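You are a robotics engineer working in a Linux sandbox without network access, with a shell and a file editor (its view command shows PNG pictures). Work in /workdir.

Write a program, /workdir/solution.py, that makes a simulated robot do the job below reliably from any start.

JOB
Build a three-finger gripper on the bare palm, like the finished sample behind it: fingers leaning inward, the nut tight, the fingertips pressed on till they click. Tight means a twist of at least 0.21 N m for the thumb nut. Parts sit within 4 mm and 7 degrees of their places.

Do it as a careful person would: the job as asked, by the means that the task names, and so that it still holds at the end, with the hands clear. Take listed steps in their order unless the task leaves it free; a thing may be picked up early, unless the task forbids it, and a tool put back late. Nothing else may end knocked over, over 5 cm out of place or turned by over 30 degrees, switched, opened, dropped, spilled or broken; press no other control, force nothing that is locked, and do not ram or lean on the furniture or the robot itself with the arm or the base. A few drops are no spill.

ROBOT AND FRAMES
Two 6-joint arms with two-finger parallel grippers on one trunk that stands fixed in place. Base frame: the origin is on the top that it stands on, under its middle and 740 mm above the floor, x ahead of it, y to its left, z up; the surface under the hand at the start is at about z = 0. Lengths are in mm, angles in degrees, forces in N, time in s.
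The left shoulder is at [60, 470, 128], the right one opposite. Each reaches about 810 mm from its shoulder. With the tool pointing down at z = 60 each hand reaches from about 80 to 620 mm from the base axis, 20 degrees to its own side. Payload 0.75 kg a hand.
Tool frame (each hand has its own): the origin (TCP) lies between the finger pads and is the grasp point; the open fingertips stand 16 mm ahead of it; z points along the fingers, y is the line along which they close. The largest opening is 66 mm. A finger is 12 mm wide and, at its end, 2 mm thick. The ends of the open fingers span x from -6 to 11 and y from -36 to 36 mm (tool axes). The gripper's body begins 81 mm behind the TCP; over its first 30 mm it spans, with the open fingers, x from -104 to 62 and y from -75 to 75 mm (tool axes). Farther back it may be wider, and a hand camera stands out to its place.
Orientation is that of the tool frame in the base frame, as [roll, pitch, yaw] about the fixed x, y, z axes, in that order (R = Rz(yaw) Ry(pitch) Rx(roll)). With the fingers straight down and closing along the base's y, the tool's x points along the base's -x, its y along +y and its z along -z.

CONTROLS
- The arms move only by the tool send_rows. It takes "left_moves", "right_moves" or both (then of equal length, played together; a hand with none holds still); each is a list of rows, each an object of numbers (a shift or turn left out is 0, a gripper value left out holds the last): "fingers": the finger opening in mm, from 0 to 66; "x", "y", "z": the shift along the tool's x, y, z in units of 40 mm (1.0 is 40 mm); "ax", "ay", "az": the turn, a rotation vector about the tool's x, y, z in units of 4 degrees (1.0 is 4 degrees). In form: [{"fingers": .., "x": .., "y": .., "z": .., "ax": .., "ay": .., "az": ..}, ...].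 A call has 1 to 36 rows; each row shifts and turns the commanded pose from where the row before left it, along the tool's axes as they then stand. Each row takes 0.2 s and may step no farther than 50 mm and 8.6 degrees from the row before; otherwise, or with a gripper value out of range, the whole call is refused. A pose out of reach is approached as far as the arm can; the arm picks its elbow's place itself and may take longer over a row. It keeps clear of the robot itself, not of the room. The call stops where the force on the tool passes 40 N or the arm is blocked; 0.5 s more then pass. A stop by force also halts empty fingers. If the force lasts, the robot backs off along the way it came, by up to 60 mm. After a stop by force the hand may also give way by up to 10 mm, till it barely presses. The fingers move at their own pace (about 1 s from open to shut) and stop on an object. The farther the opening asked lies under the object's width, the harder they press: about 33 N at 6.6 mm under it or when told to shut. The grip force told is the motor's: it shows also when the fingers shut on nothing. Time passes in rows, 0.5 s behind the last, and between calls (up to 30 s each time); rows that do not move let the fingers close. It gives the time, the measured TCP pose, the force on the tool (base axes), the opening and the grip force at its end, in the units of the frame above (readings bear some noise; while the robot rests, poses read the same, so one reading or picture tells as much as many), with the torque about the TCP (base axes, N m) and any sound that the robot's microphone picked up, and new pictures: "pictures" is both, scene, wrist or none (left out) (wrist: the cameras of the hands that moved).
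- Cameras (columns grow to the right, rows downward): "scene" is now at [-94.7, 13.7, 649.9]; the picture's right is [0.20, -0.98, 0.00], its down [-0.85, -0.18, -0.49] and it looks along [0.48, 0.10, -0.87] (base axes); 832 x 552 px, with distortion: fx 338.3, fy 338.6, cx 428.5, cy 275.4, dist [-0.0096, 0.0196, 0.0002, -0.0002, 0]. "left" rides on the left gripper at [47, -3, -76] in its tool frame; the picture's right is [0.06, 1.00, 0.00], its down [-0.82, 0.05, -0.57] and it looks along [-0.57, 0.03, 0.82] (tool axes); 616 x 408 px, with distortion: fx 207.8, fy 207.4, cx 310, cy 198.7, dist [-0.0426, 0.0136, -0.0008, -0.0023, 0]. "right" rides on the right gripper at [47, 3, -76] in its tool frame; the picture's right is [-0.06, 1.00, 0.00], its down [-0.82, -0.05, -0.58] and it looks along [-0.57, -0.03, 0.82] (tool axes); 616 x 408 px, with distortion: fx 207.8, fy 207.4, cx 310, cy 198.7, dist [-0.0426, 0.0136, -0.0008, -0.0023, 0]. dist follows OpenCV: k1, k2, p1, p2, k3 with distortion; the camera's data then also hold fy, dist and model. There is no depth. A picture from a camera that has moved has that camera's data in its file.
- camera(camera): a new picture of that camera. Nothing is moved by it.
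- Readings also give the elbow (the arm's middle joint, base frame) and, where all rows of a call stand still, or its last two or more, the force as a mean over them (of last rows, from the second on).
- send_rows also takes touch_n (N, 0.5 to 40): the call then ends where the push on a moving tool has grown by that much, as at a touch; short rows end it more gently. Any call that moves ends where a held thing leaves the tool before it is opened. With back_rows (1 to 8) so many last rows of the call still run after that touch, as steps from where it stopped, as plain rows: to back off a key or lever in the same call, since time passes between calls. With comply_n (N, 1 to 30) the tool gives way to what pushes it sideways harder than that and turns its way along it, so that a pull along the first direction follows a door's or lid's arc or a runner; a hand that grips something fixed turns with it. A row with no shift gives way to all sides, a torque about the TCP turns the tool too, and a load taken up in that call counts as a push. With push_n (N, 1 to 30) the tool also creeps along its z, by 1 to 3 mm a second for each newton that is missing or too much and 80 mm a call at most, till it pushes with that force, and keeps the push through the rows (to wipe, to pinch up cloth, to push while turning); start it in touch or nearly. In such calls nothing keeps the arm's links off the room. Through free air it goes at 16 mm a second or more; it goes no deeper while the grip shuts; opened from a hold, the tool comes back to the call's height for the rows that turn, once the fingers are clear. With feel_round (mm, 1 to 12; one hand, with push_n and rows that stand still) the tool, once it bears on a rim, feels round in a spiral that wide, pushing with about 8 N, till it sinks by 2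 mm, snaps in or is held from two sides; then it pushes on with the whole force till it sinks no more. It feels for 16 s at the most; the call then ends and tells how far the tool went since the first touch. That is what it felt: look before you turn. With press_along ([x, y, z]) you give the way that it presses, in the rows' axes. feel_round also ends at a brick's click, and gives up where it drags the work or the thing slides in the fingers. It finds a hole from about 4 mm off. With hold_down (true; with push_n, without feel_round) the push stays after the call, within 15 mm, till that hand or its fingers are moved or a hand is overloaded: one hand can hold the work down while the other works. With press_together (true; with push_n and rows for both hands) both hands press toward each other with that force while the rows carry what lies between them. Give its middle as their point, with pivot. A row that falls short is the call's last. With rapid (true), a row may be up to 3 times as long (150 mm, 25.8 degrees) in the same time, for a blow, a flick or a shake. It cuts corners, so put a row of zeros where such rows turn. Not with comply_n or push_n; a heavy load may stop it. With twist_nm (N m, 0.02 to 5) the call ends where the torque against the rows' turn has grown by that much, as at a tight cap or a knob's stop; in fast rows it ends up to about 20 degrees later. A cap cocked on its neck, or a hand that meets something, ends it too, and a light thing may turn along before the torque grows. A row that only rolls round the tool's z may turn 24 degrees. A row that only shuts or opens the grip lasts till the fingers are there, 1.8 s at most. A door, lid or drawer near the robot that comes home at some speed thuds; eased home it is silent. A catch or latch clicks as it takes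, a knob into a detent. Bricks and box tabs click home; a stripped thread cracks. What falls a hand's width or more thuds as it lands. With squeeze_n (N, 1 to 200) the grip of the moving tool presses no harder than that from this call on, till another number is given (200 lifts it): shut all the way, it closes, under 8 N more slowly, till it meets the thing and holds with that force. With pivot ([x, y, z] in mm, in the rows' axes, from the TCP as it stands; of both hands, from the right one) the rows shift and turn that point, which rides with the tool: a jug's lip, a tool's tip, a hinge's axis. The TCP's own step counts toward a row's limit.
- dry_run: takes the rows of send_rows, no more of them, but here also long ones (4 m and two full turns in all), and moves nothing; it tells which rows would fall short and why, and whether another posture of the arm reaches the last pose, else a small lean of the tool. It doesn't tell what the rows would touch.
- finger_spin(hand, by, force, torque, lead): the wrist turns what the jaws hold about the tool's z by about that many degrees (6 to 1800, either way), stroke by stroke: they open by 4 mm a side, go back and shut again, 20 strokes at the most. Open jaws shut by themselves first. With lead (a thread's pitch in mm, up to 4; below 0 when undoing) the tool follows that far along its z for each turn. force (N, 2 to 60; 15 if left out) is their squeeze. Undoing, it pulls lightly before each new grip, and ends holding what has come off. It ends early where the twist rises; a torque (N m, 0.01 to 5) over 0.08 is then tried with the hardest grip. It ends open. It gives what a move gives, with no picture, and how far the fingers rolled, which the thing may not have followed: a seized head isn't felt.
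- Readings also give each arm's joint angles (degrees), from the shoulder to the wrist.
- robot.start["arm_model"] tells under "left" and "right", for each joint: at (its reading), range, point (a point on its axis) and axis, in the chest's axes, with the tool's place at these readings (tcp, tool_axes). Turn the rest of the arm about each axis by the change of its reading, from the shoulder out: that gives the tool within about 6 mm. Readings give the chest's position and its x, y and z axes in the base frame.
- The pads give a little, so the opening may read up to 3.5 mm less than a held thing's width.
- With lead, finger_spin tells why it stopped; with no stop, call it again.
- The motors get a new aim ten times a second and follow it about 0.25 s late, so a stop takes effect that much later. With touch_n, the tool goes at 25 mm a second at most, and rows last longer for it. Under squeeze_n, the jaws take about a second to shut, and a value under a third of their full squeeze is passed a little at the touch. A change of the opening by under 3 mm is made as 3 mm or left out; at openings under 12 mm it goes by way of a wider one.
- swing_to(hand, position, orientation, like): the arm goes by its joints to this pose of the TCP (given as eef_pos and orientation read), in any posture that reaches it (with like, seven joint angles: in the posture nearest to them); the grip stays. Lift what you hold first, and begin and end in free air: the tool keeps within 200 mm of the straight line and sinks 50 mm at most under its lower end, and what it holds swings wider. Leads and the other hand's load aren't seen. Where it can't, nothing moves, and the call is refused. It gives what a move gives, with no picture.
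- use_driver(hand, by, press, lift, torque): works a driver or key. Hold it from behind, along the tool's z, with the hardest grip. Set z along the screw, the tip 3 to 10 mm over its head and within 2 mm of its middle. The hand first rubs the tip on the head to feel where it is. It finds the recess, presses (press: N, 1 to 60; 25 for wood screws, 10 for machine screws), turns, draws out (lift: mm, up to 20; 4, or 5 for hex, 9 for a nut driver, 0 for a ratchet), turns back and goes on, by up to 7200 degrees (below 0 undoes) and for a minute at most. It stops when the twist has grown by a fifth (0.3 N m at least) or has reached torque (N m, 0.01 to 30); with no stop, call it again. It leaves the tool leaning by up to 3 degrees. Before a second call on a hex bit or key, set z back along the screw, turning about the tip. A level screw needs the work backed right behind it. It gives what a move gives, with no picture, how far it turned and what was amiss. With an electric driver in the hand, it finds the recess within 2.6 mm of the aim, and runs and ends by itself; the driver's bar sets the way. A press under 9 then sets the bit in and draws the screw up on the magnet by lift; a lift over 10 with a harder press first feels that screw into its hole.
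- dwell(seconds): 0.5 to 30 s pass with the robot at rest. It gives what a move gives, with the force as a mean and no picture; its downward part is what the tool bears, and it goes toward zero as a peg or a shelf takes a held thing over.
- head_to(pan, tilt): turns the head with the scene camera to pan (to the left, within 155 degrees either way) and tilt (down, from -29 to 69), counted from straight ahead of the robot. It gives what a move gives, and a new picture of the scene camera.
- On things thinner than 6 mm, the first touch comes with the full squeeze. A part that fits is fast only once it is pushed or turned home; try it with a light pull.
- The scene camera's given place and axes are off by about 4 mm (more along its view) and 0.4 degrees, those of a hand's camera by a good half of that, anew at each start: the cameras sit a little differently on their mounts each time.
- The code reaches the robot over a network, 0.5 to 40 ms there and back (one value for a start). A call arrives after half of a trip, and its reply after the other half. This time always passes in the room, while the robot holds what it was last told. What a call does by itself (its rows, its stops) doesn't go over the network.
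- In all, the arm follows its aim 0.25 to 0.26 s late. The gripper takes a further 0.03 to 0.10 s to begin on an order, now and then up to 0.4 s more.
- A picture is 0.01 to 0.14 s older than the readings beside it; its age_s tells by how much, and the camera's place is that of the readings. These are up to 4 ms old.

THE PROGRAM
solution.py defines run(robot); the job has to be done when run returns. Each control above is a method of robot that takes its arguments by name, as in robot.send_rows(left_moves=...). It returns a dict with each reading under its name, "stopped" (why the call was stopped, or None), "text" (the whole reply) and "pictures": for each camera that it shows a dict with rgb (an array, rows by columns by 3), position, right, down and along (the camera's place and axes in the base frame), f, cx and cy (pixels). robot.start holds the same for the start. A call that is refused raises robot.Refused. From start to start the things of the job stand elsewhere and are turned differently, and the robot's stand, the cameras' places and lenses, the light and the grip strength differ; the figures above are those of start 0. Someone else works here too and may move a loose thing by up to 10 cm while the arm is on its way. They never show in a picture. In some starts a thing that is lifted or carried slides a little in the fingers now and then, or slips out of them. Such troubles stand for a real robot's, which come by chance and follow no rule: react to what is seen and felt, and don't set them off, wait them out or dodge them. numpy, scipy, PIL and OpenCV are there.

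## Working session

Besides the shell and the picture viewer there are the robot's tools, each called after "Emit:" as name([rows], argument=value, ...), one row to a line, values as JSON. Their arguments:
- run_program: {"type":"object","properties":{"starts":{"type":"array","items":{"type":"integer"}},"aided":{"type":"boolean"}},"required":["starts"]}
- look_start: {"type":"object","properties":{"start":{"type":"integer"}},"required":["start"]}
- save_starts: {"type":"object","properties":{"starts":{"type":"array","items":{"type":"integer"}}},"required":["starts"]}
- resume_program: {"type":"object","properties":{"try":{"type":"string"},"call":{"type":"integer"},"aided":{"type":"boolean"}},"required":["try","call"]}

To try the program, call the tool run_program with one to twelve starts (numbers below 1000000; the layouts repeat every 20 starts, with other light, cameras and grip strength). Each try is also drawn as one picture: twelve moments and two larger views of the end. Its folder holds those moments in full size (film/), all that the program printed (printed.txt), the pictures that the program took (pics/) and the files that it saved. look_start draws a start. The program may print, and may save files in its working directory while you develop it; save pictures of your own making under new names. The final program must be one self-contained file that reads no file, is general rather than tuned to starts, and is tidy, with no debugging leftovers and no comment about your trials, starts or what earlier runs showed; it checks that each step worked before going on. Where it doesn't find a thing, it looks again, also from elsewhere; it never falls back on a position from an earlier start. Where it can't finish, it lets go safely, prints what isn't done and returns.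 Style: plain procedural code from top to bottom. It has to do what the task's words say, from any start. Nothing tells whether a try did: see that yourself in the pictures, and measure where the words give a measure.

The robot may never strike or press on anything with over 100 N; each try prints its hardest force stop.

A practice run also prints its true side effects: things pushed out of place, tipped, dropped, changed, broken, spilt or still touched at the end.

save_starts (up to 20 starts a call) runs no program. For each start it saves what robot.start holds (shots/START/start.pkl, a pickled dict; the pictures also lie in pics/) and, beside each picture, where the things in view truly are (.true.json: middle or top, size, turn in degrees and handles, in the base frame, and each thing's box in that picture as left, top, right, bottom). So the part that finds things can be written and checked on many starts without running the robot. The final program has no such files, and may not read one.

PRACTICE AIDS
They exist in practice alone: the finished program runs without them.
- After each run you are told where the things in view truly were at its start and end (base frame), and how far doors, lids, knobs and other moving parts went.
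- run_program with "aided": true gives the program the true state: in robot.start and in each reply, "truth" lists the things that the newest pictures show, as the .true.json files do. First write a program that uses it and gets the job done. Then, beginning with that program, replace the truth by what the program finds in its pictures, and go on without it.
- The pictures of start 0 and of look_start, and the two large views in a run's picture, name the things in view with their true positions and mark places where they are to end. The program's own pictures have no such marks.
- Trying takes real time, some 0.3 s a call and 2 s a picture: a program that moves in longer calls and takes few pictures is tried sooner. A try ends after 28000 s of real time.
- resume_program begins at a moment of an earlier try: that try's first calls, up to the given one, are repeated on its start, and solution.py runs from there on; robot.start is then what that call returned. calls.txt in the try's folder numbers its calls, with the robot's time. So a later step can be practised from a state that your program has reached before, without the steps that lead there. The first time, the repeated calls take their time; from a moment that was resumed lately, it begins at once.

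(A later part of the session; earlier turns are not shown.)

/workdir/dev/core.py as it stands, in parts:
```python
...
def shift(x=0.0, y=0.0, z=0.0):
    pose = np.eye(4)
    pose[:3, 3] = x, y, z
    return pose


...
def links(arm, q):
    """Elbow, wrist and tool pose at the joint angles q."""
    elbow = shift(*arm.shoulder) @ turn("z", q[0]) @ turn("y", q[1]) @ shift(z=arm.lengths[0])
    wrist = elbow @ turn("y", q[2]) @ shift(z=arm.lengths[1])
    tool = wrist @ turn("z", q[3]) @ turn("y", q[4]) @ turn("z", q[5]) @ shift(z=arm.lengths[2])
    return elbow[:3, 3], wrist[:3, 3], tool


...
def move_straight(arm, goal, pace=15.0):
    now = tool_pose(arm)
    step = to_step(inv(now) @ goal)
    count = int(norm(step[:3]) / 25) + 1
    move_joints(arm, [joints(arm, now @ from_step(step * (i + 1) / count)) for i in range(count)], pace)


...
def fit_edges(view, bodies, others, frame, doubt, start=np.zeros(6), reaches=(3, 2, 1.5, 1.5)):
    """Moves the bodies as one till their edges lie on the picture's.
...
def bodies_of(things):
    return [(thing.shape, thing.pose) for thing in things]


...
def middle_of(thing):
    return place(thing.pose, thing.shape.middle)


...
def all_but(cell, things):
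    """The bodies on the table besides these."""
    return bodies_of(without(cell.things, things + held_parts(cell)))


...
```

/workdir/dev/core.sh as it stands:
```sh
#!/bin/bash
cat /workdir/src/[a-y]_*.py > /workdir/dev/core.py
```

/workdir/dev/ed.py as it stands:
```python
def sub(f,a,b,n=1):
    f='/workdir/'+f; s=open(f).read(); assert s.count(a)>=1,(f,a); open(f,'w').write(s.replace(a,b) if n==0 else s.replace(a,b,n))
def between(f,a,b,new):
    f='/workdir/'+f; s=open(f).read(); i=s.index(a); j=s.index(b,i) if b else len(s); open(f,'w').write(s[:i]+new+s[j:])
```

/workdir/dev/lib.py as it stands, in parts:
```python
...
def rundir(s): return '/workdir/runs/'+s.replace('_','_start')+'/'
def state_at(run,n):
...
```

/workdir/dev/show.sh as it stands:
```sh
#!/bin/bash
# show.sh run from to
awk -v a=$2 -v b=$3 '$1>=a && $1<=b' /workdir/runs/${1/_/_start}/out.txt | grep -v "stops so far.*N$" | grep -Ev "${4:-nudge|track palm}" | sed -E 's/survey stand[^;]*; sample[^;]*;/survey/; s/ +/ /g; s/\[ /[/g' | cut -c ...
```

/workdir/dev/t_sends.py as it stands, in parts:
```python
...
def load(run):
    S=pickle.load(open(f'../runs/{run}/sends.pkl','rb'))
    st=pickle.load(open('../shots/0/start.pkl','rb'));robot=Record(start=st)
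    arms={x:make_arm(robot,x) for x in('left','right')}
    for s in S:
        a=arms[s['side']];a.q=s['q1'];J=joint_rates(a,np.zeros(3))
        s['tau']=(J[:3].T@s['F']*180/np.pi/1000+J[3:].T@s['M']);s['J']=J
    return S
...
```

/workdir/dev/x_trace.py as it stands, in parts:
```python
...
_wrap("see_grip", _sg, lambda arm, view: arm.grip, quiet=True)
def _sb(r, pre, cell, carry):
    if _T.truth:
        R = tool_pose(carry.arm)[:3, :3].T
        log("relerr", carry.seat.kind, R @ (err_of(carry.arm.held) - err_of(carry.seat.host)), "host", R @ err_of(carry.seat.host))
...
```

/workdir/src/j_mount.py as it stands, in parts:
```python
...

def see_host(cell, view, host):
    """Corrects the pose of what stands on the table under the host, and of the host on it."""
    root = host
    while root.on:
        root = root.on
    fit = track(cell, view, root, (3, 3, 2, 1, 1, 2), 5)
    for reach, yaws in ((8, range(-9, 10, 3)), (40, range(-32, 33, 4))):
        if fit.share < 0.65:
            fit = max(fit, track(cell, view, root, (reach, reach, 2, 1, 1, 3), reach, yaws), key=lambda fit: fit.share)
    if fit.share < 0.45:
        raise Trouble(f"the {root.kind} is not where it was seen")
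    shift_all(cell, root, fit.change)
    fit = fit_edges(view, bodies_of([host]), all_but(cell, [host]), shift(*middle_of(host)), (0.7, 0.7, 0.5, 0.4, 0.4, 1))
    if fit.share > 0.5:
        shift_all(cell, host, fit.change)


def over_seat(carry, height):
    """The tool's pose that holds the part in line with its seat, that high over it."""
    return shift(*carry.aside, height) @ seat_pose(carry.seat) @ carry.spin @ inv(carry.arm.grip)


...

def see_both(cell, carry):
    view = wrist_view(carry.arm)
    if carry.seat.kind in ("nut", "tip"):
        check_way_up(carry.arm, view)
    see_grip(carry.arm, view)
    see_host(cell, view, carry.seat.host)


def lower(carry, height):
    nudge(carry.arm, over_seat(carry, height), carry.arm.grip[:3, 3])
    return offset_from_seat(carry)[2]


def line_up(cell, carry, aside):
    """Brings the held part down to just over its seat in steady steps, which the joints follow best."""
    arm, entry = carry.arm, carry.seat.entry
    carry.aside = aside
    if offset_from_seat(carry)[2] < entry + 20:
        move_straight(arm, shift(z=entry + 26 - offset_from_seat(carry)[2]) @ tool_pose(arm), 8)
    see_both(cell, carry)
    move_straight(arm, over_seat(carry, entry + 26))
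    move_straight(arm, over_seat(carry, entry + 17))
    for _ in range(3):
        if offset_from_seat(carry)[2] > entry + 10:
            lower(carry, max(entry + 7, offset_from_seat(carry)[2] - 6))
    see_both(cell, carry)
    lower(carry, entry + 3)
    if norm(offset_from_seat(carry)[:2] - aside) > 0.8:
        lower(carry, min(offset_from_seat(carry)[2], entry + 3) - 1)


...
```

View /tmp/m.png

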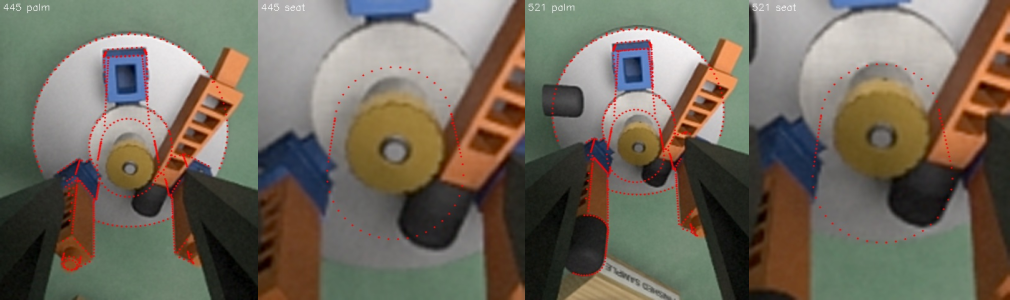

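```bash
cd /workdir/dev; export OMP_NUM_THREADS=1 OPENBLAS_NUM_THREADS=1; ./core.sh; python3 - <<'EOF'
from lib import *
cell=state_at('033_196',430)
for s in pickle.load(open(rundir('033_196')+'sends.pkl','rb')):
    if 436<=s['n']<=446:
        arm=cell.arms[s['side']]
        P=lambda q: links(arm,q+arm.bias)[2][:3,3]
        print(s['n'],'from',P(s['q0']),'to',P(s['q1']),'aim0',P(s['a0']),'aim',P(s['aims'][-1]),len(s['aims']),'F',s['F'], 'q',s['q1'])
EOF
sed -n 1,5p ../runs/033_start196/calls.txt | cut -c1-200; awk '$1>=440 && $1<=448' ../runs/033_start196/calls.txt | cut -c1-260; grep ">>" ../runs/033_start196/out.txt | cut -c1-150; ls ../runs/033_start196/film
```

```text
436 from [305.83 -33.14 181.92] to [306.05 -32.24 179.91] aim0 [307.43 -34.03 188.44] aim [308.18 -32.35 177.34] 1 F [1.8 1.4 4.7] q [62.15 40.23 46.69 -3.56 90.07 14.34]
437 from [306.05 -32.24 179.91] to [305.85 -32.43 179.86] aim0 [308.18 -32.35 177.34] aim [308.7  -31.64 174.33] 1 F [-1.9 -4.5  0.4] q [62.14 40.6  46.08 -3.52 90.8  14.  ]
438 from [305.85 -32.43 179.86] to [306.16 -31.83 179.68] aim0 [308.7  -31.64 174.33] aim [309.15 -31.28 170.3 ] 1 F [-2.  -4.1  3. ] q [62.13 40.85 45.7  -3.48 91.01 13.77]
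439 from [306.16 -31.83 179.68] to [306.26 -32.34 179.05] aim0 [309.15 -31.28 170.3 ] aim [308.75 -32.38 164.47] 1 F [0.1 0.6 6.7] q [62.18 40.8  45.89 -3.7  90.94 14.23]
440 from [306.26 -32.34 179.05] to [306.26 -32.04 178.18] aim0 [308.75 -32.38 164.47] aim [309.81 -32.82 160.45] 1 F [-0.2 -0.5  9.8] q [62.15 40.93 45.86 -3.57 90.93 14.2 ]
441 from [306.26 -32.04 178.18] to [306.17 -31.6  173.66] aim0 [309.81 -32.82 160.45] aim [309.82 -33.01 156.45] 1 F [ 0.   1.8 13.8] q [61.99 41.1  46.42 -3.09 90.35 13.67]
442 from [306.17 -31.6  173.66] to [305.95 -32.39 173.97] aim0 [309.82 -33.01 156.45] aim [308.47 -33.44 183.22] 2 F [0.7 1.8 1.4] q [61.96 40.99 46.55 -3.07 90.43 13.64]
444 from [305.95 -32.49 174.18] to [305.56 -33.66 213.54] aim0 [308.47 -33.44 183.22] aim [308.04 -32.45 211.22] 6 F [-2.4 -5.  -1.9] q [61.94 41.5  38.09 -3.11 97.98 13.6 ]
1 0.8 s send_rows
2 1.5 s send_rows
3 5.3 s send_rows
4 8.5 s send_rows
5 9.7 s head_to
440 643.2 s send_rows
441 644.0 s send_rows
442 644.9 s send_rows
443 645.9 s send_rows
444 647.6 s send_rows
445 648.4 s send_rows
446 653.6 s send_rows
447 658.5 s send_rows
448 659.2 s send_rows
112     >> send_rows {} heard: thud | stopped in row 6 (left hand): the held thing left the tool; the commanded pose is now the measured one
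441     >> send_rows {} heard: snap
490     >> send_rows {} heard: snap
733     >> send_rows {} heard: snap
00_0s.png
01_45s.png
02_95s.png
03_141s.png
04_226s.png
05_354s.png
06_551s.png
07_713s.png
08_843s.png
09_987s.png
10_1133s.png
11_1343s.png
```

```bash
cd /workdir; dev/show.sh 033_196 396 431 "xxx" 170; H=330 python3 dev/pic.py 033_196:f408 033_196:f409 033_196:f410 033_196:f427:palm 033_196:f431 033_196:431
```

```text
398 lower 27.2 at [-1.21 -2.55 22.46] rot [0.27 -0.27 0.14] F [3.3 7.4 1. ]
399 grip share 0.65 amt 61 change [0.28 0.22 0.64] vs plan [1.49 -0.08 -3.85 0.03 0.65 -0.1 ] open 16.8
399 track palm share 0.90 amt 57 cover 0.66 [-0.55 0.11 0.09 0.24 0.32 0.28]
400 lower 21 at [0.63 -0.24 22.5 ] rot [-0.38 0.39 -0.05] F [0.1 0.3 -1. ]
401 lower 18.0 at [0.23 -0.16 16.59] rot [-0.43 0.1 0.29] F [2.2 5.7 1.5]
402 lower 13.8 at [0.47 0.2 15.87] rot [-0.67 -0.05 0.24] F [2.7 5.2 1.5]
403 lower 13.1 at [0.41 0.54 13.68] rot [-0.66 0.05 -0.13] F [2. 4.9 1.2]
404 lower 10.7 at [0.36 -0.3 9.51] rot [-0.31 0.29 -0.02] F [4. 5.4 1.5]
405 lower 3.5 at [0.31 -0.06 2.91] rot [-0.4 0.31 0. ] F [2.7 5.7 1.1]
406 lower -3.1 at [1.24 -0.04 1.63] rot [-0.68 0.79 0.03] F [2.4 5.3 4.9]
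407 lower -4 at [1.48 0.41 1.53] rot [-0.78 0.82 -0.19] F [0.4 1.5 11.3]
407 let_go
410 track palm share 0.84 amt 194 cover 0.68 [0.61 0.58 0.44 0.69 -0.66 -0.17]
410 seatfit finger share 0.73 cover 0.72 [-0.14 0.32 0.24 -0.89 -0.42 0.64] True
410 SEATED finger None
410 plan tip right pitch 0 w 22.0 cost 1.93 from [220.36 -159.12 -0. ] to [303.61 -34.93 154.54] seat tilt 0>1 8.3s real 752s
413 track tip share 1.00 amt 43 cover 0.75 [-1.16 0.66 0.03 -0.15 0.19 0. ]
413 first tip share 1.00 [219. -158. 13.] tilt 0
413 pick
415 track tip share 1.00 amt 53 cover 0.78 [-0.19 -0.14 0.18 -0.26 0.25 0. ]
417 nudge [0.05 1.41 -4.57] -> [0.64 0.83 1.35 -0.03 -0.61 -0.03] F [-0.3 0.4 2. ]
418 nudge [0.61 0.8 -3.65] -> [-0.49 1.61 1.76 0.22 -0.37 -0. ] F [0.2 1.2 1.6]
419 nudge [-0.49 1.61 1.76] -> [0.52 0.49 2.6 0.3 -0.05 0.21] F [0.3 -0.1 1.2]
420 nudge [0.52 0.49 2.6 ] -> [0.06 0.54 2.74 0.3 0.18 0.01] F [-1.1 -0.7 1.1]
421 seized right pitch 0 y [-0.87 0.5 -0.01] was [0. 0. 1.] open 19.9
423 grip share 0.93 amt 28 change [-0.34 -0.32 0.48] vs plan [-0.8 0.02 -3.07 0.03 0.3 -0. ] open 19.9
423 mount
424 line_up
426 grip share 1.00 amt 30 change [0.04 -0.28 0.66] vs plan [-0.8 -0.02 -3.34 -0.47 0.96 0.01] open 20.3
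426 track palm share 0.94 amt 214 cover 0.69 [0.03 -0.73 -0.37 -0.65 0.29 -0.13]
429 lower 21.8 at [0.3 -0.1 21.51] rot [-0.33 0.32 0.02] F [3.9 6.5 2.4]
430 lower 16 at [-0.56 -1.52 12.34] rot [0.09 0.19 -0.01] F [2.2 5.8 2.3]
431 grip share 1.00 amt 31 change [-0.01 -0.01 0.05] vs plan [-0.81 -0.07 -3.34 -0.86 1.01 0.01] open 20.3
431 track palm share 0.91 amt 182 cover 0.70 [-0.05 -0.18 -0.19 -0.16 0. 0.32]
033_196:431 477_right.png 431
```

View /tmp/m.png

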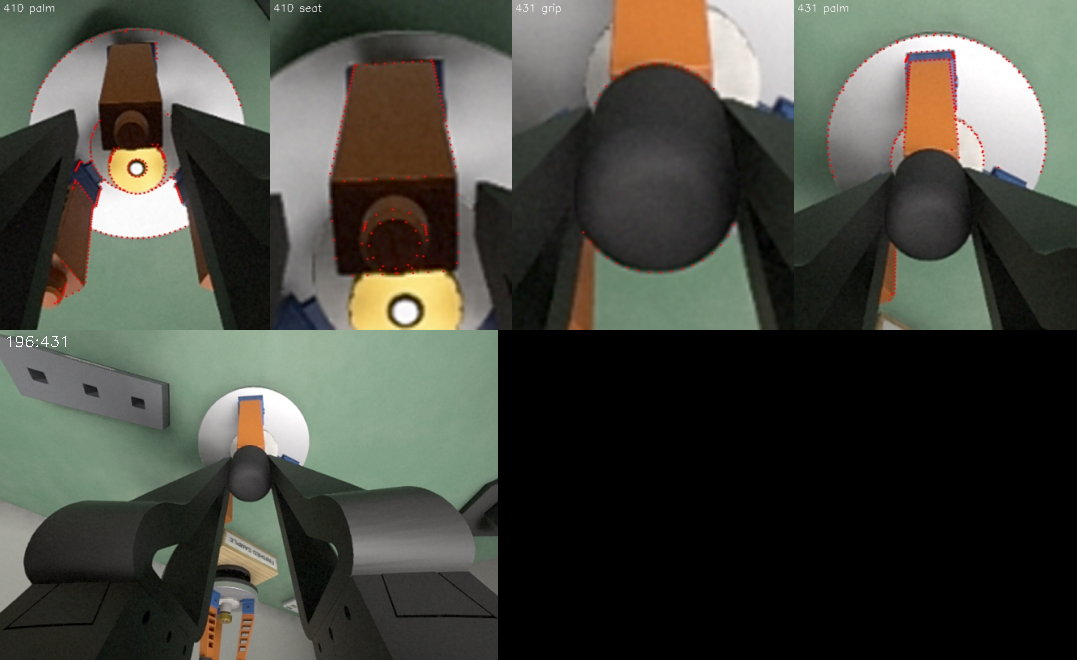

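```bash
cd /workdir; python3 - <<'EOF'
import glob,collections
C=collections.defaultdict(list)
for d in sorted(glob.glob('runs/033_*')+glob.glob('runs/027_*')):
    T={int(l.split()[0]):float(l.split()[1]) for l in open(d+'/calls.txt')}
    kind=None
    for l in open(d+'/out.txt'):
        t=l.split()
        if t[1]=='plan': kind=t[2]
        if t[1]=='let_go':
            n=int(t[0]); C[kind].append(round(T[n+1]-T[n],1))
for k,v in C.items(): print(k,sorted(collections.Counter(v).items()))
EOF
python3 - <<'EOF'
import cv2
a=cv2.imread('/workdir/runs/033_start196/film/07_713s.png'); print(a.shape)
EOF
H=400 python3 dev/pic.py 033_196:445 033_196:448
```

```text
knuckle [(0.9, 23), (1.0, 12), (1.2, 1), (1.4, 1), (1.7, 4), (1.8, 10), (1.9, 1), (2.2, 16), (2.4, 1)]
plate [(0.9, 7), (1.0, 5), (1.3, 1), (1.7, 3), (1.8, 3), (2.1, 1), (2.2, 2)]
nut [(0.9, 9), (1.0, 9), (1.1, 1), (1.8, 3)]
finger [(0.9, 30), (1.0, 13), (1.1, 2), (1.2, 1), (1.3, 1), (1.4, 2), (1.7, 8), (1.8, 4), (1.9, 1), (2.0, 1), (2.1, 1), (2.2, 11), (2.3, 1)]
tip [(0.9, 29), (1.0, 23), (1.1, 6), (1.3, 3), (1.4, 2), (1.8, 9), (1.9, 1), (2.4, 1)]
(400, 640, 3)
033_196:445 491_right.png 445
033_196:448 495_right.png 448
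```

View /tmp/m.png

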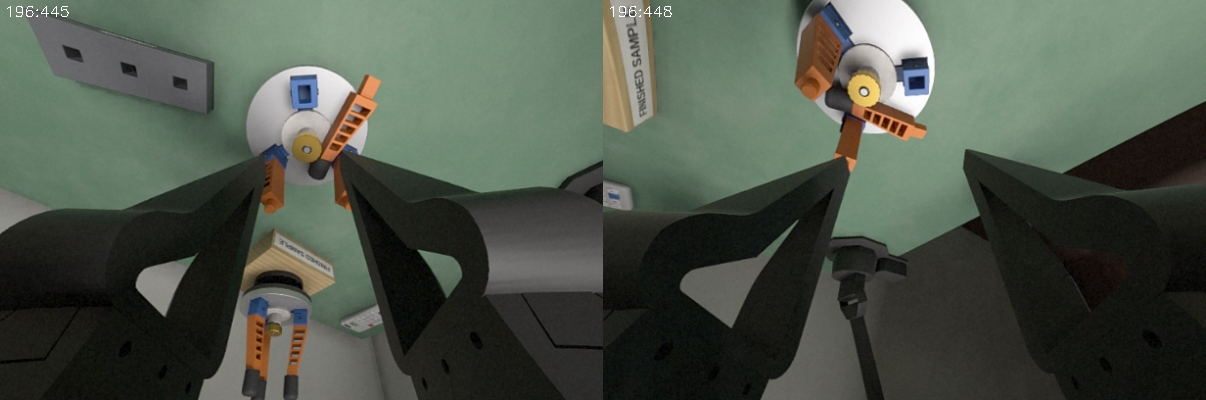

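```bash
cd /workdir; dev/show.sh 033_198 0 170 "xxx" 150 | grep -v "^[0-9]* mount \[" | awk 'NR<=22 || /grip|track|line_up|TROUBLE|N\b/ || /lower/' | head -120 | cut -c1-140
```

```text
 0 back_off
 5 survey palm 296 63 10/0; plate 344 280 0/0; knuckle 163 72 71/0; knuckle 309 361 -39/0; knuckle 108 222 175/0; nut 380 425 0/0; holder 40
 5 calibrate
 8 mount [1.83 1.82 -2.93 -0.1 0.26 -0.15] 0.97
 8 track palm share 0.95 amt 198 cover 0.91 [1.79 -5.81 -5.47 0.33 -0.74 -2.38]
 8 misfit 0.05 [0.46 -0.61 0.47 -0.71 0.27 -0.69 -0. -0. -0. 0. 0. 0. ]
 10 mount [1.78 1.86 -3. -0.1 0.26 -0.15] 0.99
 10 track palm share 0.99 amt 199 cover 0.91 [-0.56 -0.66 0.58 -0.24 0.35 0.07]
 10 misfit 0.38 [0.33 -0.43 0.26 -0.51 0.31 -1.64 -0. 0. -0. -0. -0. 0. ]
 12 mount [1.83 1.85 -2.99 -0.09 0.24 -0.17] 1.0
 12 track palm share 0.72 amt 176 cover 0.85 [0.79 -1.16 1.31 0.03 -0.33 0.39]
 12 misfit 0.82 [0.35 -0.79 0.86 -0.56 0.02 -1.84 -0. -0. -0. -0. -0. 0. ]
 14 mount [1.8 1.79 -3.02 -0.13 0.27 -0.17] 1.0
 14 track palm share 0.83 amt 176 cover 0.85 [-1.61 -0.33 -2.03 -0.23 -0.28 0.2 ]
 14 misfit 1.69 [0.45 -0.59 0.53 -0.69 0.08 -1.93 0. 0. -0. 0. 0. -0. ]
 16 mount [1.83 1.88 -3.11 -0.12 0.23 -0.22] 1.0
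 16 track palm share 0.96 amt 198 cover 0.91 [0.24 0.26 -0.17 -0.3 -0.15 -0.1 ]
 16 misfit 1.67 [0.44 -0.6 0.55 -0.69 0.11 -1.92 -0. 0. 0. 0. 0. 0. ]
 20 mount [-0.58 0.78 3.53 -0.08 0.02 -0. ] 0.98
 20 track palm share 0.81 amt 169 cover 0.91 [9.89 -9.7 -4.66 -2.93 -2.94 1.02]
 20 misfit 1.66 [0.74 -0.61 0.57 -0.69 0.1 -1.9 -1.13 -1.19 1.02 3.93 -1.16 -0.38]
 22 mount [-0.62 0.93 3.26 -0.07 0.02 0.11] 0.87
 22 track palm share 0.91 amt 182 cover 0.91 [-1.38 0.21 -0.4 0.47 0.12 0.33]
 24 track palm share 0.72 amt 161 cover 0.87 [-0.51 0.71 -0.46 -0.06 -0.38 -0.37]
 26 track palm share 0.66 amt 143 cover 0.84 [1.95 -0.95 -2.08 -0.02 0.4 0.8 ]
 28 track palm share 0.91 amt 175 cover 0.91 [-0.62 1.15 0.16 0.64 0.1 -0.21]
 32 track knuckle share 0.86 amt 77 cover 0.80 [-0.15 -1.04 0.05 0.04 -0.4 -0.34]
 34 track knuckle share 0.81 amt 72 cover 0.81 [-0.17 -0.23 0.2 0.24 0.09 0.14]
 40 grip share 0.83 amt 66 change [-0.55 -1.28 0.29] vs plan [-0.24 -0.04 -1.18 -0.13 0.43 -0.22] open 23.1
 41 line_up
 42 grip share 0.94 amt 77 change [0.36 -0.24 -0.4 ] vs plan [0.12 0.1 -1.42 -0.03 0.02 -0.48] open 23.1
 42 track palm share 0.85 amt 88 cover 0.77 [0.08 0.45 0.79 0.26 -0.04 0.17]
 45 lower 21.3 at [-0.74 0.31 19.78] rot [-0.07 0.08 -0.09] F [0.4 -1.2 1.5]
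 46 grip share 0.97 amt 78 change [0.09 -0.15 0.04] vs plan [0.22 0.17 -1.57 -0.04 0.06 -0.69] open 23.1
 46 track palm share 0.90 amt 105 cover 0.74 [-0.14 0.17 0.74 -0.08 0.11 1.57]
 47 lower 15 at [-0.14 0.32 13.61] rot [-0.28 -0.02 0.12] F [0.5 -0.4 1.4]
 48 lower 9.1 at [0.45 -0.17 10.7 ] rot [-0.13 0.11 0.02] F [0. 2.1 11.1]
 49 lower 11.7 at [0.48 -0.4 10.68] rot [0.09 0.16 0.01] F [1.5 -1.7 14.1]
 50 lower 11.7 at [0.46 -0.38 10.66] rot [0.24 0.29 0.01] F [2.2 -2.6 11.2]
 51 lower 11.7 at [-0.9 0.87 10.71] rot [-0.22 -0.1 -0.08] F [-1.3 1.1 3.6]
 52 lower 7.8 at [-0.69 0.57 10.62] rot [-0.22 -0.1 -0.08] F [-3.8 6.4 9.4]
 52 line_up
 54 grip share 0.95 amt 78 change [0.03 -0.09 0.02] vs plan [0.24 0.07 -1.66 -0.17 0.08 -0.53] open 23.1
 54 track palm share 0.95 amt 108 cover 0.75 [0.1 0.25 -0.4 0.19 -0.08 0.07]
 57 lower 25.2 at [0.67 -0.41 24.58] rot [-0.03 -0.05 -0.12] F [0.3 -1.9 1.7]
 58 lower 19 at [0.38 0.49 17.1 ] rot [-0.03 -0.05 -0.14] F [0.1 -0.2 2.2]
 59 grip share 0.96 amt 79 change [-0. 0.06 0.01] vs plan [0.24 0.1 -1.6 -0.16 0.09 -0.54] open 23.1
 59 track palm share 0.93 amt 109 cover 0.74 [0.27 -0.37 0.17 -0.22 -0.09 -0.03]
 60 lower 15 at [-0.49 0.86 13.62] rot [-0.36 -0.36 0.34] F [0.3 -0.8 0.5]
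 61 lower 12.6 at [0.06 -0.21 11.58] rot [0.08 -0.12 0.03] F [0. -0.7 1.7]
 62 lower 7.1 at [0.41 -0.56 10.74] rot [0.53 0.13 0.02] F [-0.1 1.2 15.8]
 62 line_up
 64 grip share 0.96 amt 78 change [-0.06 -0.09 0.09] vs plan [0.18 0.17 -1.69 -0.06 0.18 -0.65] open 23.1
 64 track palm share 0.88 amt 95 cover 0.77 [0.12 -0.01 -0.53 0.14 -0.08 -1.46]
 67 lower 23.3 at [0.33 -0.14 23.84] rot [0.05 0.04 0.13] F [0.8 -0.4 1.5]
 68 lower 19 at [-0.37 0.66 19.25] rot [0.05 0.04 0.02] F [0. -0.3 2.3]
 69 grip share 0.96 amt 78 change [0.04 -0.1 0.3 ] vs plan [0.21 0.17 -1.79 0.03 0.48 -0.55] open 23.1
 69 track palm share 0.90 amt 104 cover 0.74 [-0.59 0.15 1.02 0.06 0.21 1.47]
 70 lower 15 at [0.49 0.24 14.28] rot [-0.26 0.07 0.21] F [-0.5 0.3 2.4]
 71 lower 9.8 at [-0.16 -0.01 10.49] rot [-0.2 -0. -0.1] F [-0.4 0.4 14.3]
 72 lower 11.5 at [-0.02 -0.15 10.48] rot [-0.13 0.06 -0.1 ] F [-0.7 1.3 13.6]
 73 lower 11.5 at [0.03 -0.21 10.57] rot [-0.18 0.28 0.1 ] F [-0.6 1.5 12. ]
 74 lower 11.6 at [0.04 -0.49 10.47] rot [-0.05 0.13 0.2 ] F [-1. 1.1 13.5]
 74 line_up
 76 grip share 0.96 amt 78 change [-0.06 0.15 -0.24] vs plan [0.16 0.18 -1.63 -0.04 0.24 -0.64] open 23.1
 76 track palm share 0.92 amt 98 cover 0.77 [0.36 -0.23 -0.53 -0.06 0. -1.28]
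 79 lower 23.8 at [0.61 0.54 23.15] rot [-0.42 -0.3 0.09] F [0.6 -0.1 1.7]
 80 lower 19 at [0.43 0.32 17.72] rot [-0.05 -0.13 0.07] F [0.8 -0.3 1.6]
 81 grip share 0.96 amt 77 change [0.02 -0.02 0. ] vs plan [0.18 0.22 -1.65 0.04 0.24 -0.78] open 23.1
 81 track palm share 0.89 amt 102 cover 0.75 [-0.07 -0.04 0.02 -0.16 -0.05 1.21]
 82 lower 15 at [1.73 0.94 13.46] rot [-0.02 0. -0.27] F [0.5 0.2 1.2]
 83 lower 12.5 at [1.09 0.52 10.4 ] rot [-0.32 -0.11 -0.07] F [-0.9 2.6 0.1]
 84 lower 5.9 at [1.51 -0.15 10.19] rot [-0.16 0.02 0.43] F [-1.4 5.6 6.6]
 85 lower 10.2 at [1.47 -0.11 10.1 ] rot [-0.24 -0.05 0.33] F [-3.5 9.3 8. ]
 86 lower 11.1 at [1.46 -0.01 10. ] rot [-0.24 -0.05 0.33] F [-2.9 7.9 6.5]
 87 lower 10.0 at [1.41 0.1 10.02] rot [-0.46 -0.1 -0.06] F [-2.1 8.8 6. ]
 87 line_up
 89 grip share 1.00 amt 82 change [-0.02 -0.03 0.1 ] vs plan [0.15 0.16 -1.68 -0.13 0.34 -0.71] open 23.1
 89 track palm share 0.88 amt 93 cover 0.78 [0.63 -0.04 -0.84 -0. -0.23 -1.68]
 92 lower 23.8 at [0.17 0.64 22.24] rot [-0.05 -0.2 0.1 ] F [-0.4 -0.3 1.8]
 93 lower 19 at [0.07 0.83 18.85] rot [-0.05 -0.2 -0.11] F [-0.5 -1.5 1.2]
 94 grip share 0.94 amt 76 change [0.04 0.04 0.18] vs plan [0.19 0.15 -1.64 -0.01 0.52 -0.57] open 23.1
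 94 track palm share 0.90 amt 106 cover 0.74 [-0.67 0.16 1.17 0.08 0.35 1.22]
 95 lower 15 at [0.39 0.98 13.91] rot [0.26 -0.2 -0.03] F [0.4 -1.9 0.8]
 96 lower 9.4 at [0.41 0.89 10.53] rot [0.39 -0.35 -0.03] F [0.8 0. 12. ]
 97 lower 11.5 at [0.34 0.82 10.51] rot [0.2 0.02 -0.04] F [1.1 0.6 10.2]
 98 lower 11.5 at [0.38 0.77 10.5 ] rot [0.28 0.09 -0.04] F [1.3 0.6 10.4]
 99 lower 11.5 at [0.28 0.67 10.5 ] rot [0.28 0.09 -0.04] F [0. 2.2 10.2]
 99 line_up
101 grip share 0.94 amt 78 change [-0.06 -0.06 -0.1 ] vs plan [0.13 0.09 -1.71 -0.17 0.42 -0.39] open 23.1
101 track palm share 0.86 amt 92 cover 0.76 [0.18 0.63 -0.17 0.42 -0.07 -1.07]
104 lower 23.8 at [0.47 -0.25 23.61] rot [-0.15 -0.01 -0.02] F [-0.1 -0.7 1.5]
105 lower 19 at [-0.14 -2.5 18.43] rot [-0.07 0.05 -0.03] F [1.3 0.2 0.9]
106 grip share 0.96 amt 77 change [-0.01 0.05 -0.01] vs plan [0.12 0.19 -1.66 0.08 0.41 -0.41] open 23.1
106 track palm share 0.84 amt 97 cover 0.76 [-0.18 -0.84 0.13 -0.54 0.25 -0.2 ]
107 lower 15 at [-0.84 -0.76 13.8 ] rot [-0.49 0.14 -0.12] F [0.9 -0.8 1.1]
108 lower 9.3 at [-0.81 -0.98 10.57] rot [-0.26 0.33 -0.03] F [-0.2 1.9 14.4]
109 lower 11.6 at [-0.62 -1.26 10.56] rot [-0.1 0.46 0.16] F [-1.7 1.4 13.6]
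110 lower 11.6 at [-0.53 -1.36 10.64] rot [-0.08 0.6 0.26] F [-1.9 1.6 11.6]
111 lower 11.6 at [-0.43 -1.45 10.55] rot [0.04 0.44 0.16] F [-0.9 0.2 12.2]
111 TROUBLE in mount : the knuckle does not go in
117 line_up
118 grip share 1.00 amt 81 change [0.01 0.01 -0.08] vs plan [0.13 0.13 -1.65 -0.01 0.33 -0.29] open 23.1
118 track palm share 0.93 amt 100 cover 0.75 [-0.39 0.26 0.17 0.31 -0.01 1.24]
121 lower 23.8 at [-0.18 -0.37 23.78] rot [-0.03 -0.44 -0.18] F [0.1 -0.3 1.8]
122 lower 19 at [0.57 -0.62 18.37] rot [0.06 -0.23 -0.19] F [0.4 -0.7 1.2]
123 grip share 0.97 amt 79 change [0.02 -0.09 0.25] vs plan [0.15 0.16 -1.74 -0.05 0.58 -0.3 ] open 23.1
123 track palm share 0.89 amt 103 cover 0.74 [0.5 0.07 -0.17 -0.15 -0.37 0.09]
124 lower 15 at [0.04 0.07 15.27] rot [-0.35 -0.28 -0.11] F [0.6 -1.3 1.2]
125 lower 10.8 at [0.17 -1.16 10.73] rot [-0.1 0.2 -0.13] F [0.4 0.3 12.2]
126 lower 11.7 at [0.22 -1.2 10.83] rot [-0.04 0.12 -0.13] F [-1.3 0.1 7.5]
127 lower 10.7 at [0.12 -1.1 10.73] rot [-0.04 0.12 -0.13] F [1.3 -2.2 8. ]
128 lower 11.0 at [0.02 -1.02 10.75] rot [0.15 -0.25 0.38] F [0.9 -2.3 6.1]
128 line_up
130 grip share 1.00 amt 81 change [0.01 -0.03 0.04] vs plan [0.16 0.13 -1.77 0. 0.62 -0.15] open 23.1
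130 track palm share 0.90 amt 99 cover 0.76 [-0.13 0.01 -0.11 0.1 0.29 -0.43]
133 lower 26.4 at [0.17 -0.09 26.12] rot [0.04 -0.07 -0.01] F [0.7 -1.2 1.2]
134 lower 20.1 at [0.14 0.45 19.35] rot [-0.04 -0.13 -0.02] F [-0.5 -0.3 1.5]
135 grip share 0.99 amt 80 change [-0.02 0.05 -0.05] vs plan [0.14 0.15 -1.71 -0.05 0.57 -0.29] open 23.1
135 track palm share 0.93 amt 109 cover 0.74 [-0.2 -0.33 0.16 -0.06 -0.04 0.35]
```

```bash
cd /workdir; H=430 python3 dev/pic.py 033_198:f042:palm 033_198:f046:palm 033_198:f064:palm 033_198:f069:palm 033_198:f046:grip; dev/show.sh 033_198 135 169 "xxx" 130 | grep -v "^[0-9]* grip"
```

```text
135 track palm share 0.93 amt 109 cover 0.74 [-0.2 -0.33 0.16 -0.06 -0.04 0.35]
136 lower 15 at [0.62 0.77 14.24] rot [-0.17 -0.18 0.09] F [0.2 -0.4 1.5]
137 lower 13.2 at [-0.37 -0.4 12.14] rot [0.24 -0.35 -0.21] F [0.2 -0.9 1.9]
138 lower 7.6 at [0.11 -1.01 10.65] rot [0.45 -0.44 0.29] F [-1.5 1.3 14.8]
139 lower 11.7 at [0.17 -1.03 10.72] rot [0.34 -0.01 0.18] F [-0.5 2.1 13.4]
140 lower 11.7 at [0.16 -1.03 10.72] rot [0.34 -0.01 -0.02] F [1.5 -2.6 12.5]
141 lower 11.7 at [0.23 -0.97 10.79] rot [0.08 0.44 -0.12] F [-0.1 -2.8 13.1]
141 line_up
143 track palm share 0.94 amt 102 cover 0.76 [0.33 0.53 -0.26 0.18 -0.04 0.13]
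146 lower 23.8 at [0.34 -0.12 23.39] rot [-0.05 -0.5 -0.01] F [0.2 -0.2 1.5]
147 lower 19 at [0.88 -0.36 19.08] rot [0.04 -0.3 -0.02] F [0.8 -0.5 1.5]
148 track palm share 0.90 amt 106 cover 0.75 [-0.03 -0.25 -0.37 -0.13 -0.09 -0.5 ]
149 lower 15 at [0.94 -0.25 14.54] rot [-0.11 0.16 -0.15] F [-0.5 0.2 1.5]
150 lower 10.0 at [0.27 -0.35 11.35] rot [-0.11 0.16 0.05] F [0.2 1.3 7.3]
151 lower 10.9 at [0.27 -0.35 11.25] rot [-0.11 0.16 0.05] F [0.6 1.7 10.6]
152 lower 12.2 at [0.27 -0.45 11.25] rot [-0.11 0.16 0.05] F [1.1 1.7 10.5]
153 lower 12.2 at [0.27 -0.45 11.25] rot [-0.11 0.16 0.05] F [0.8 -0.8 12.5]
153 line_up
155 track palm share 0.90 amt 96 cover 0.77 [0.21 -0.18 0.32 -0.02 0.03 -0.89]
158 lower 24.3 at [0.51 0.31 23.07] rot [-0.36 -0.28 0.21] F [-0.5 -0.5 0.3]
159 lower 19 at [1.3 -0.11 18.94] rot [0.02 0.04 -0.01] F [0.6 -0.7 1.2]
160 track palm share 0.88 amt 104 cover 0.75 [-0.16 0.22 0.03 0.05 -0.01 1.03]
161 lower 15 at [1.61 -0.13 13.93] rot [0.5 -0.25 0.18] F [0. -0.2 1.5]
162 lower 9.4 at [1.05 0.21 9.89] rot [0.05 -0.49 -0.12] F [-2.9 6.1 3.1]
163 lower 6.5 at [1.06 0.21 9.79] rot [0.05 -0.49 -0.12] F [-2.6 2.9 7.6]
164 lower 9.6 at [1.2 0.41 7.82] rot [-0.1 -0.62 0.28] F [-1.5 2.1 2.6]
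165 lower 4.1 at [1.24 0.5 1.92] rot [-0.62 -0.93 0.27] F [-2. 3. 4.2]
166 lower -4 at [1.2 0.53 -0.56] rot [-0.7 -0.99 0.17] F [-4.6 8. 16.3]
166 let_go
169 track palm share 0.84 amt 133 cover 0.83 [-0.11 -0.85 -0.3 -0.48 0.15 -0.86]
169 seatfit knuckle share 0.91 cover 0.93 [-0.18 0.05 -0.66 0.59 -0.36 -0.05] True
169 SEATED knuckle None
169 plan knuckle left pitch 0 w 24.0 cost 0.74 from [310.89 360.37 -0.19] to [282.67 16.02 47.08] seat tilt 0>0 1.6s real 290s
```

View /tmp/m.png

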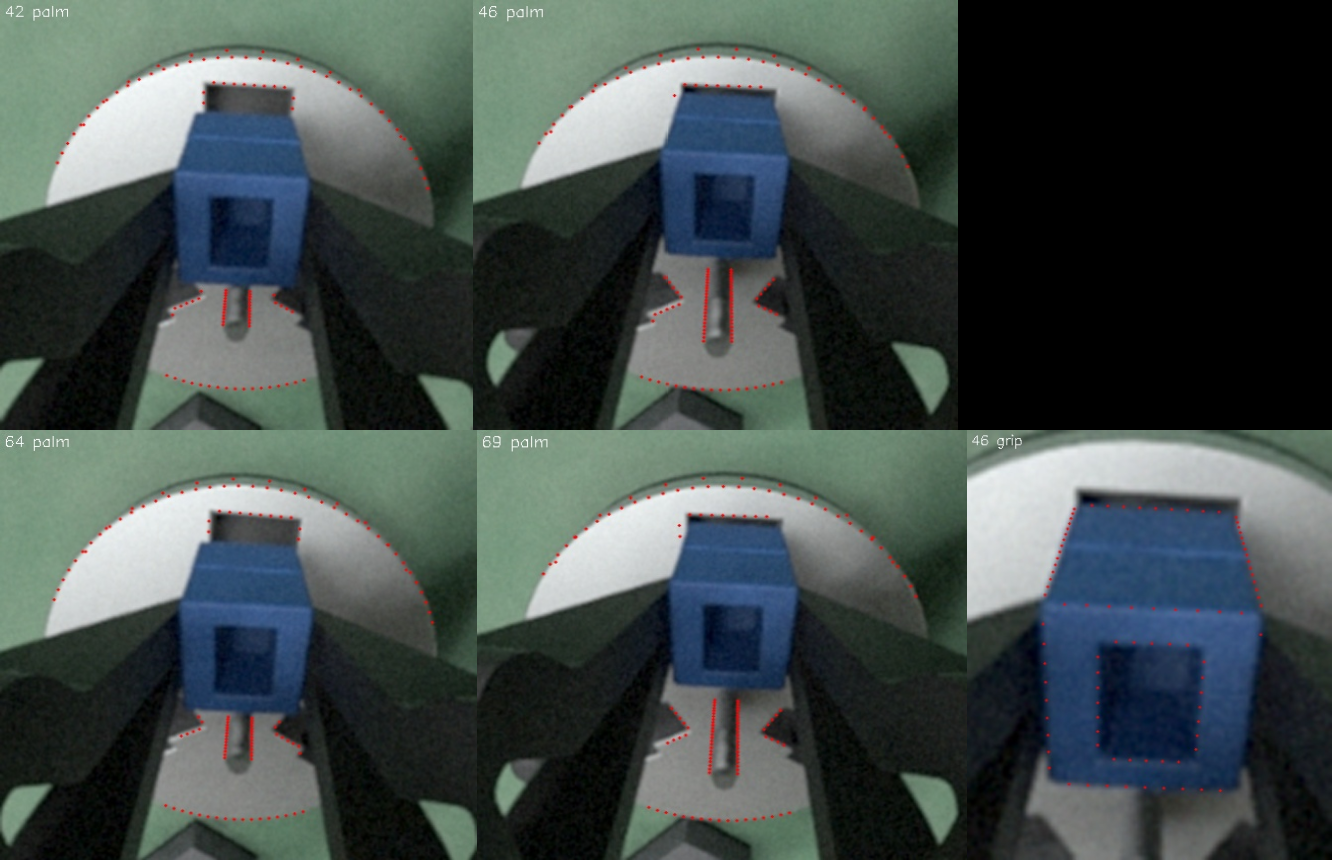

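```bash
cd /workdir; cat > dev/t_yaw.py <<'EOF'
import glob,re,numpy as np,collections,sys
num=lambda s:[float(x) for x in re.findall(r"-?\d+\.?\d*",s)]
R=collections.defaultdict(list)
for f in sorted(sum([glob.glob('/workdir/runs/%s_*/out.txt'%p) for p in sys.argv[1:]],[])):
    kind=None; cur=None
    def close(ok):
        global cur
        if cur and len(cur['t'])>=2: R[kind].append((cur['t'][0],cur['t'][1],ok,cur['k'],f.split('/')[-2]))
        cur=None
    for l in open(f):
        t=l.split()
        if t[1]=='plan': close(0); kind=t[2]; k=0
        if t[1]=='line_up': close(0); k+=1; cur=dict(t=[],k=k)
        if t[1]=='track' and cur is not None: cur['t'].append(num(l.split('[')[1]))
        if t[1]=='let_go': close(1)
        if t[1]=='TROUBLE': close(0)
np.set_printoptions(precision=2,suppress=True)
for k,v in R.items():
    a=np.array([x[0] for x in v if x[3]==1]); b=np.array([x[1] for x in v if x[3]==1]); ok=np.array([x[2] for x in v if x[3]==1])
    print(k,len(a),'first-try ok',ok.mean().round(3),'\n  look1 rms',np.sqrt((a**2).mean(0)),'\n  look2 rms',np.sqrt((b**2).mean(0)),'\n  look2 rms of failures',np.sqrt((b[ok==0]**2).mean(0)) if (ok==0).any() else '')
    if k in('knuckle','finger'): print('  failures',[(x[4][-3:],x[1][5]) for x in v if x[3]==1 and not x[2]])
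EOF
python3 dev/t_yaw.py 024 025 027 033
```

```text
knuckle 133 first-try ok 0.872 
  look1 rms [0.86 0.69 0.73 0.4  0.39 0.42] 
  look2 rms [0.38 0.33 0.45 0.26 0.28 0.38] 
  look2 rms of failures [0.44 0.27 0.48 0.14 0.21 0.7 ]
  failures [('160', -0.91), ('171', -0.39), ('172', -0.07), ('175', 1.31), ('176', -0.11), ('178', -0.01), ('179', -0.15), ('179', 0.01), ('179', 0.13), ('179', 0.06), ('178', 1.52), ('194', -0.34), ('196', 0.82), ('198', 1.57), ('198', 0.09), ('200', -0.14), ('206', -0.09)]
plate 43 first-try ok 1.0 
  look1 rms [0.88 0.73 0.61 0.39 0.38 0.23] 
  look2 rms [0.23 0.22 0.49 0.18 0.18 0.2 ] 
  look2 rms of failures 
nut 43 first-try ok 1.0 
  look1 rms [0.38 0.49 0.47 0.33 0.33 0.25] 
  look2 rms [0.26 0.33 0.4  0.25 0.16 0.2 ] 
  look2 rms of failures 
finger 144 first-try ok 0.993 
  look1 rms [0.78 0.78 0.47 0.38 0.39 0.4 ] 
  look2 rms [0.26 0.26 0.31 0.19 0.2  0.21] 
  look2 rms of failures [0.13 0.   0.02 0.04 0.15 0.11]
  failures [('163', -0.11)]
tip 132 first-try ok 0.955 
  look1 rms [0.84 0.79 0.75 0.32 0.26 0.32] 
  look2 rms [0.31 0.36 0.37 0.2  0.12 0.13] 
  look2 rms of failures [0.32 0.84 0.32 0.57 0.19 0.14]
```

```bash
cd /workdir; PYTHONPATH=dev python3 - <<'EOF'
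from ed import *
sub('src/j_mount.py','''def see_host(cell, view, host):
    """Corrects the pose of what stands on the table under the host, and of the host on it."""
''','''def see_host(cell, view, host, turned=2.0):
    """Corrects the pose of what stands on the table under the host, and of the host on it, which may be turned that far."""
''')
sub('src/j_mount.py','''(3, 3, 2, 1, 1, 2), 5)''','''(3, 3, 2, 1, 1, turned), 5)''')
sub('src/j_mount.py','''    fit = fit_edges(view, bodies_of([host]), all_but(cell, [host]), shift(*middle_of(host)), (0.7, 0.7, 0.5, 0.4, 0.4, 1))
''','''    doubt = (0.7, 0.7, 0.5, 0.4, 0.4, turned / 2)
    fit = fit_edges(view, bodies_of([host]), all_but(cell, [host]), shift(*middle_of(host)), doubt)
''')
sub('src/j_mount.py','''def see_both(cell, carry):''','''def see_both(cell, carry, turned):''')
sub('src/j_mount.py','''    see_host(cell, view, carry.seat.host)
''','''    see_host(cell, view, carry.seat.host, turned)
''')
sub('src/j_mount.py','''    """Brings the held part down to just over its seat in steady steps, which the joints follow best."""
''','''    """Brings the held part down to just over its seat in steady steps, which the joints follow best.

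    From low down the part hides its seat, so that look hardly tells how the host is turned.
    """
''')
sub('src/j_mount.py','''    see_both(cell, carry)
    move_straight(arm, over_seat(carry, entry + 26))''','''    see_both(cell, carry, 2)
    move_straight(arm, over_seat(carry, entry + 26))''')
sub('src/j_mount.py','''    see_both(cell, carry)
    lower(carry, entry + 3)''','''    see_both(cell, carry, 0.15)
    lower(carry, entry + 3)''')
sub('dev/x_trace.py','def _sb(r, pre, cell, carry):','def _sb(r, pre, cell, carry, *a):')
EOF
dev/show.sh 033_198 257 272 "xxx" 200; dev/show.sh 033_199 144 176 "xxx" 200
```

```text
257 track palm share 0.78 amt 199 cover 0.67 [0.05 -0.16 0.37 0.06 -0.13 0.13]
257 seatfit plate share 0.83 cover 1.00 [-0.71 -0.41 0.36 -1.04 0.03 -0.01] True
257 SEATED plate None
257 plan nut left pitch 0 w 29.6 cost 1.22 from [382.03 424.63 -0. ] to [297.86 61.96 80.91] seat tilt 0>0 2.3s real 429s
260 track nut share 0.63 amt 47 cover 0.87 [-5.92 -1.23 -0.09 0.03 0.25 -0. ]
260 first nut share 0.93 [378. 423. 2.] tilt 7
260 TROUBLE in approach : replan
260 TROUBLE in plan : nothing
260 shove
260 TROUBLE in shove : no grasp brings the nut to its place
260 back_off
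265 survey palm 298 62 11/0; plate* 298 62 11/0; knuckle* 266 99 131/0; knuckle* 282 16 -109/0; knuckle* 346 71 11/0; holder 402 -139 91/0; finger* 404 -194 -88/0; finger* 402 -139 -88/0; finger* 400 
265 plan nut left pitch 0 w 29.6 cost 1.22 from [382.05 424.67 -0. ] to [297.86 61.96 80.91] seat tilt 0>0 2.3s real 453s
268 track nut share 0.67 amt 51 cover 0.87 [-5.78 -0.99 -0.07 0.06 0.37 0.01]
268 first nut share 0.90 [377. 424. 4.] tilt 2
268 TROUBLE in approach : replan
268 plan nut left pitch 0 w 29.6 cost 4.58 from [376.44 423.54 -3.06] to [297.86 61.96 80.91] seat tilt 2>0 2.5s real 461s
271 track nut share 0.84 amt 64 cover 0.88 [-0.15 0.29 -0.01 0.05 -0.06 -0.2 ]
271 first nut share 0.71 [376. 424. 7.] tilt 0
271 pick
144 track palm share 0.92 amt 241 cover 0.64 [0.23 0.04 0.82 -0.01 0.05 -0.07]
144 seatfit plate share 0.88 cover 1.00 [0.43 -0.51 0.45 -0.63 -0.69 -0.01] True
144 SEATED plate None
144 plan nut left pitch 0 w 29.6 cost 1.14 from [272.7 409.93 -0. ] to [369.63 176.61 80.28] seat tilt 0>0 2.6s real 318s
147 track nut share 0.69 amt 54 cover 0.85 [1.9 2.34 -0.06 -0.01 0.33 -0.01]
147 first nut share 0.91 [275. 412. 3.] tilt 2
147 TROUBLE in approach : replan
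147 TROUBLE in plan : nothing
147 shove
152 TROUBLE in shove : the nut had to be pushed clear
152 back_off
157 survey palm 370 177 2/0; plate* 370 176 2/0; knuckle* 418 178 2/0; knuckle* 347 134 -118/0; knuckle* 344 218 122/0; holder 374 -130 118/0; finger* 400 -178 -62/0; finger* 374 -130 -62/0; finger* 3
157 plan nut left pitch 0 w 29.6 cost 1.13 from [272.24 346.36 -0. ] to [369.63 176.61 80.28] seat tilt 0>0 2.7s real 358s
160 track nut share 0.72 amt 56 cover 0.85 [1.53 2.11 -0.08 0.04 0.28 0.02]
160 first nut share 0.98 [275. 348. 4.] tilt 1
160 TROUBLE in approach : replan
160 TROUBLE in plan : nothing
160 shove
165 TROUBLE in shove : the nut had to be pushed clear
165 back_off
170 survey palm 370 177 2/0; plate* 370 176 2/0; knuckle* 418 178 2/0; knuckle* 347 134 -118/0; knuckle* 344 218 122/0; holder 374 -130 118/0; finger* 400 -178 -62/0; finger* 374 -130 -62/0; finger* 3
170 plan nut left pitch 0 w 29.6 cost 1.16 from [274.37 284.08 -0. ] to [369.63 176.61 80.28] seat tilt 0>0 2.9s real 390s
173 track nut share 0.83 amt 64 cover 0.85 [0.55 1.09 -0.06 0.12 0.28 -0.01]
173 first nut share 0.82 [275. 285. 7.] tilt 0
173 pick
175 track nut share 0.68 amt 54 cover 0.86 [0.24 0.06 -0.13 0.31 0.34 -0. ]
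```

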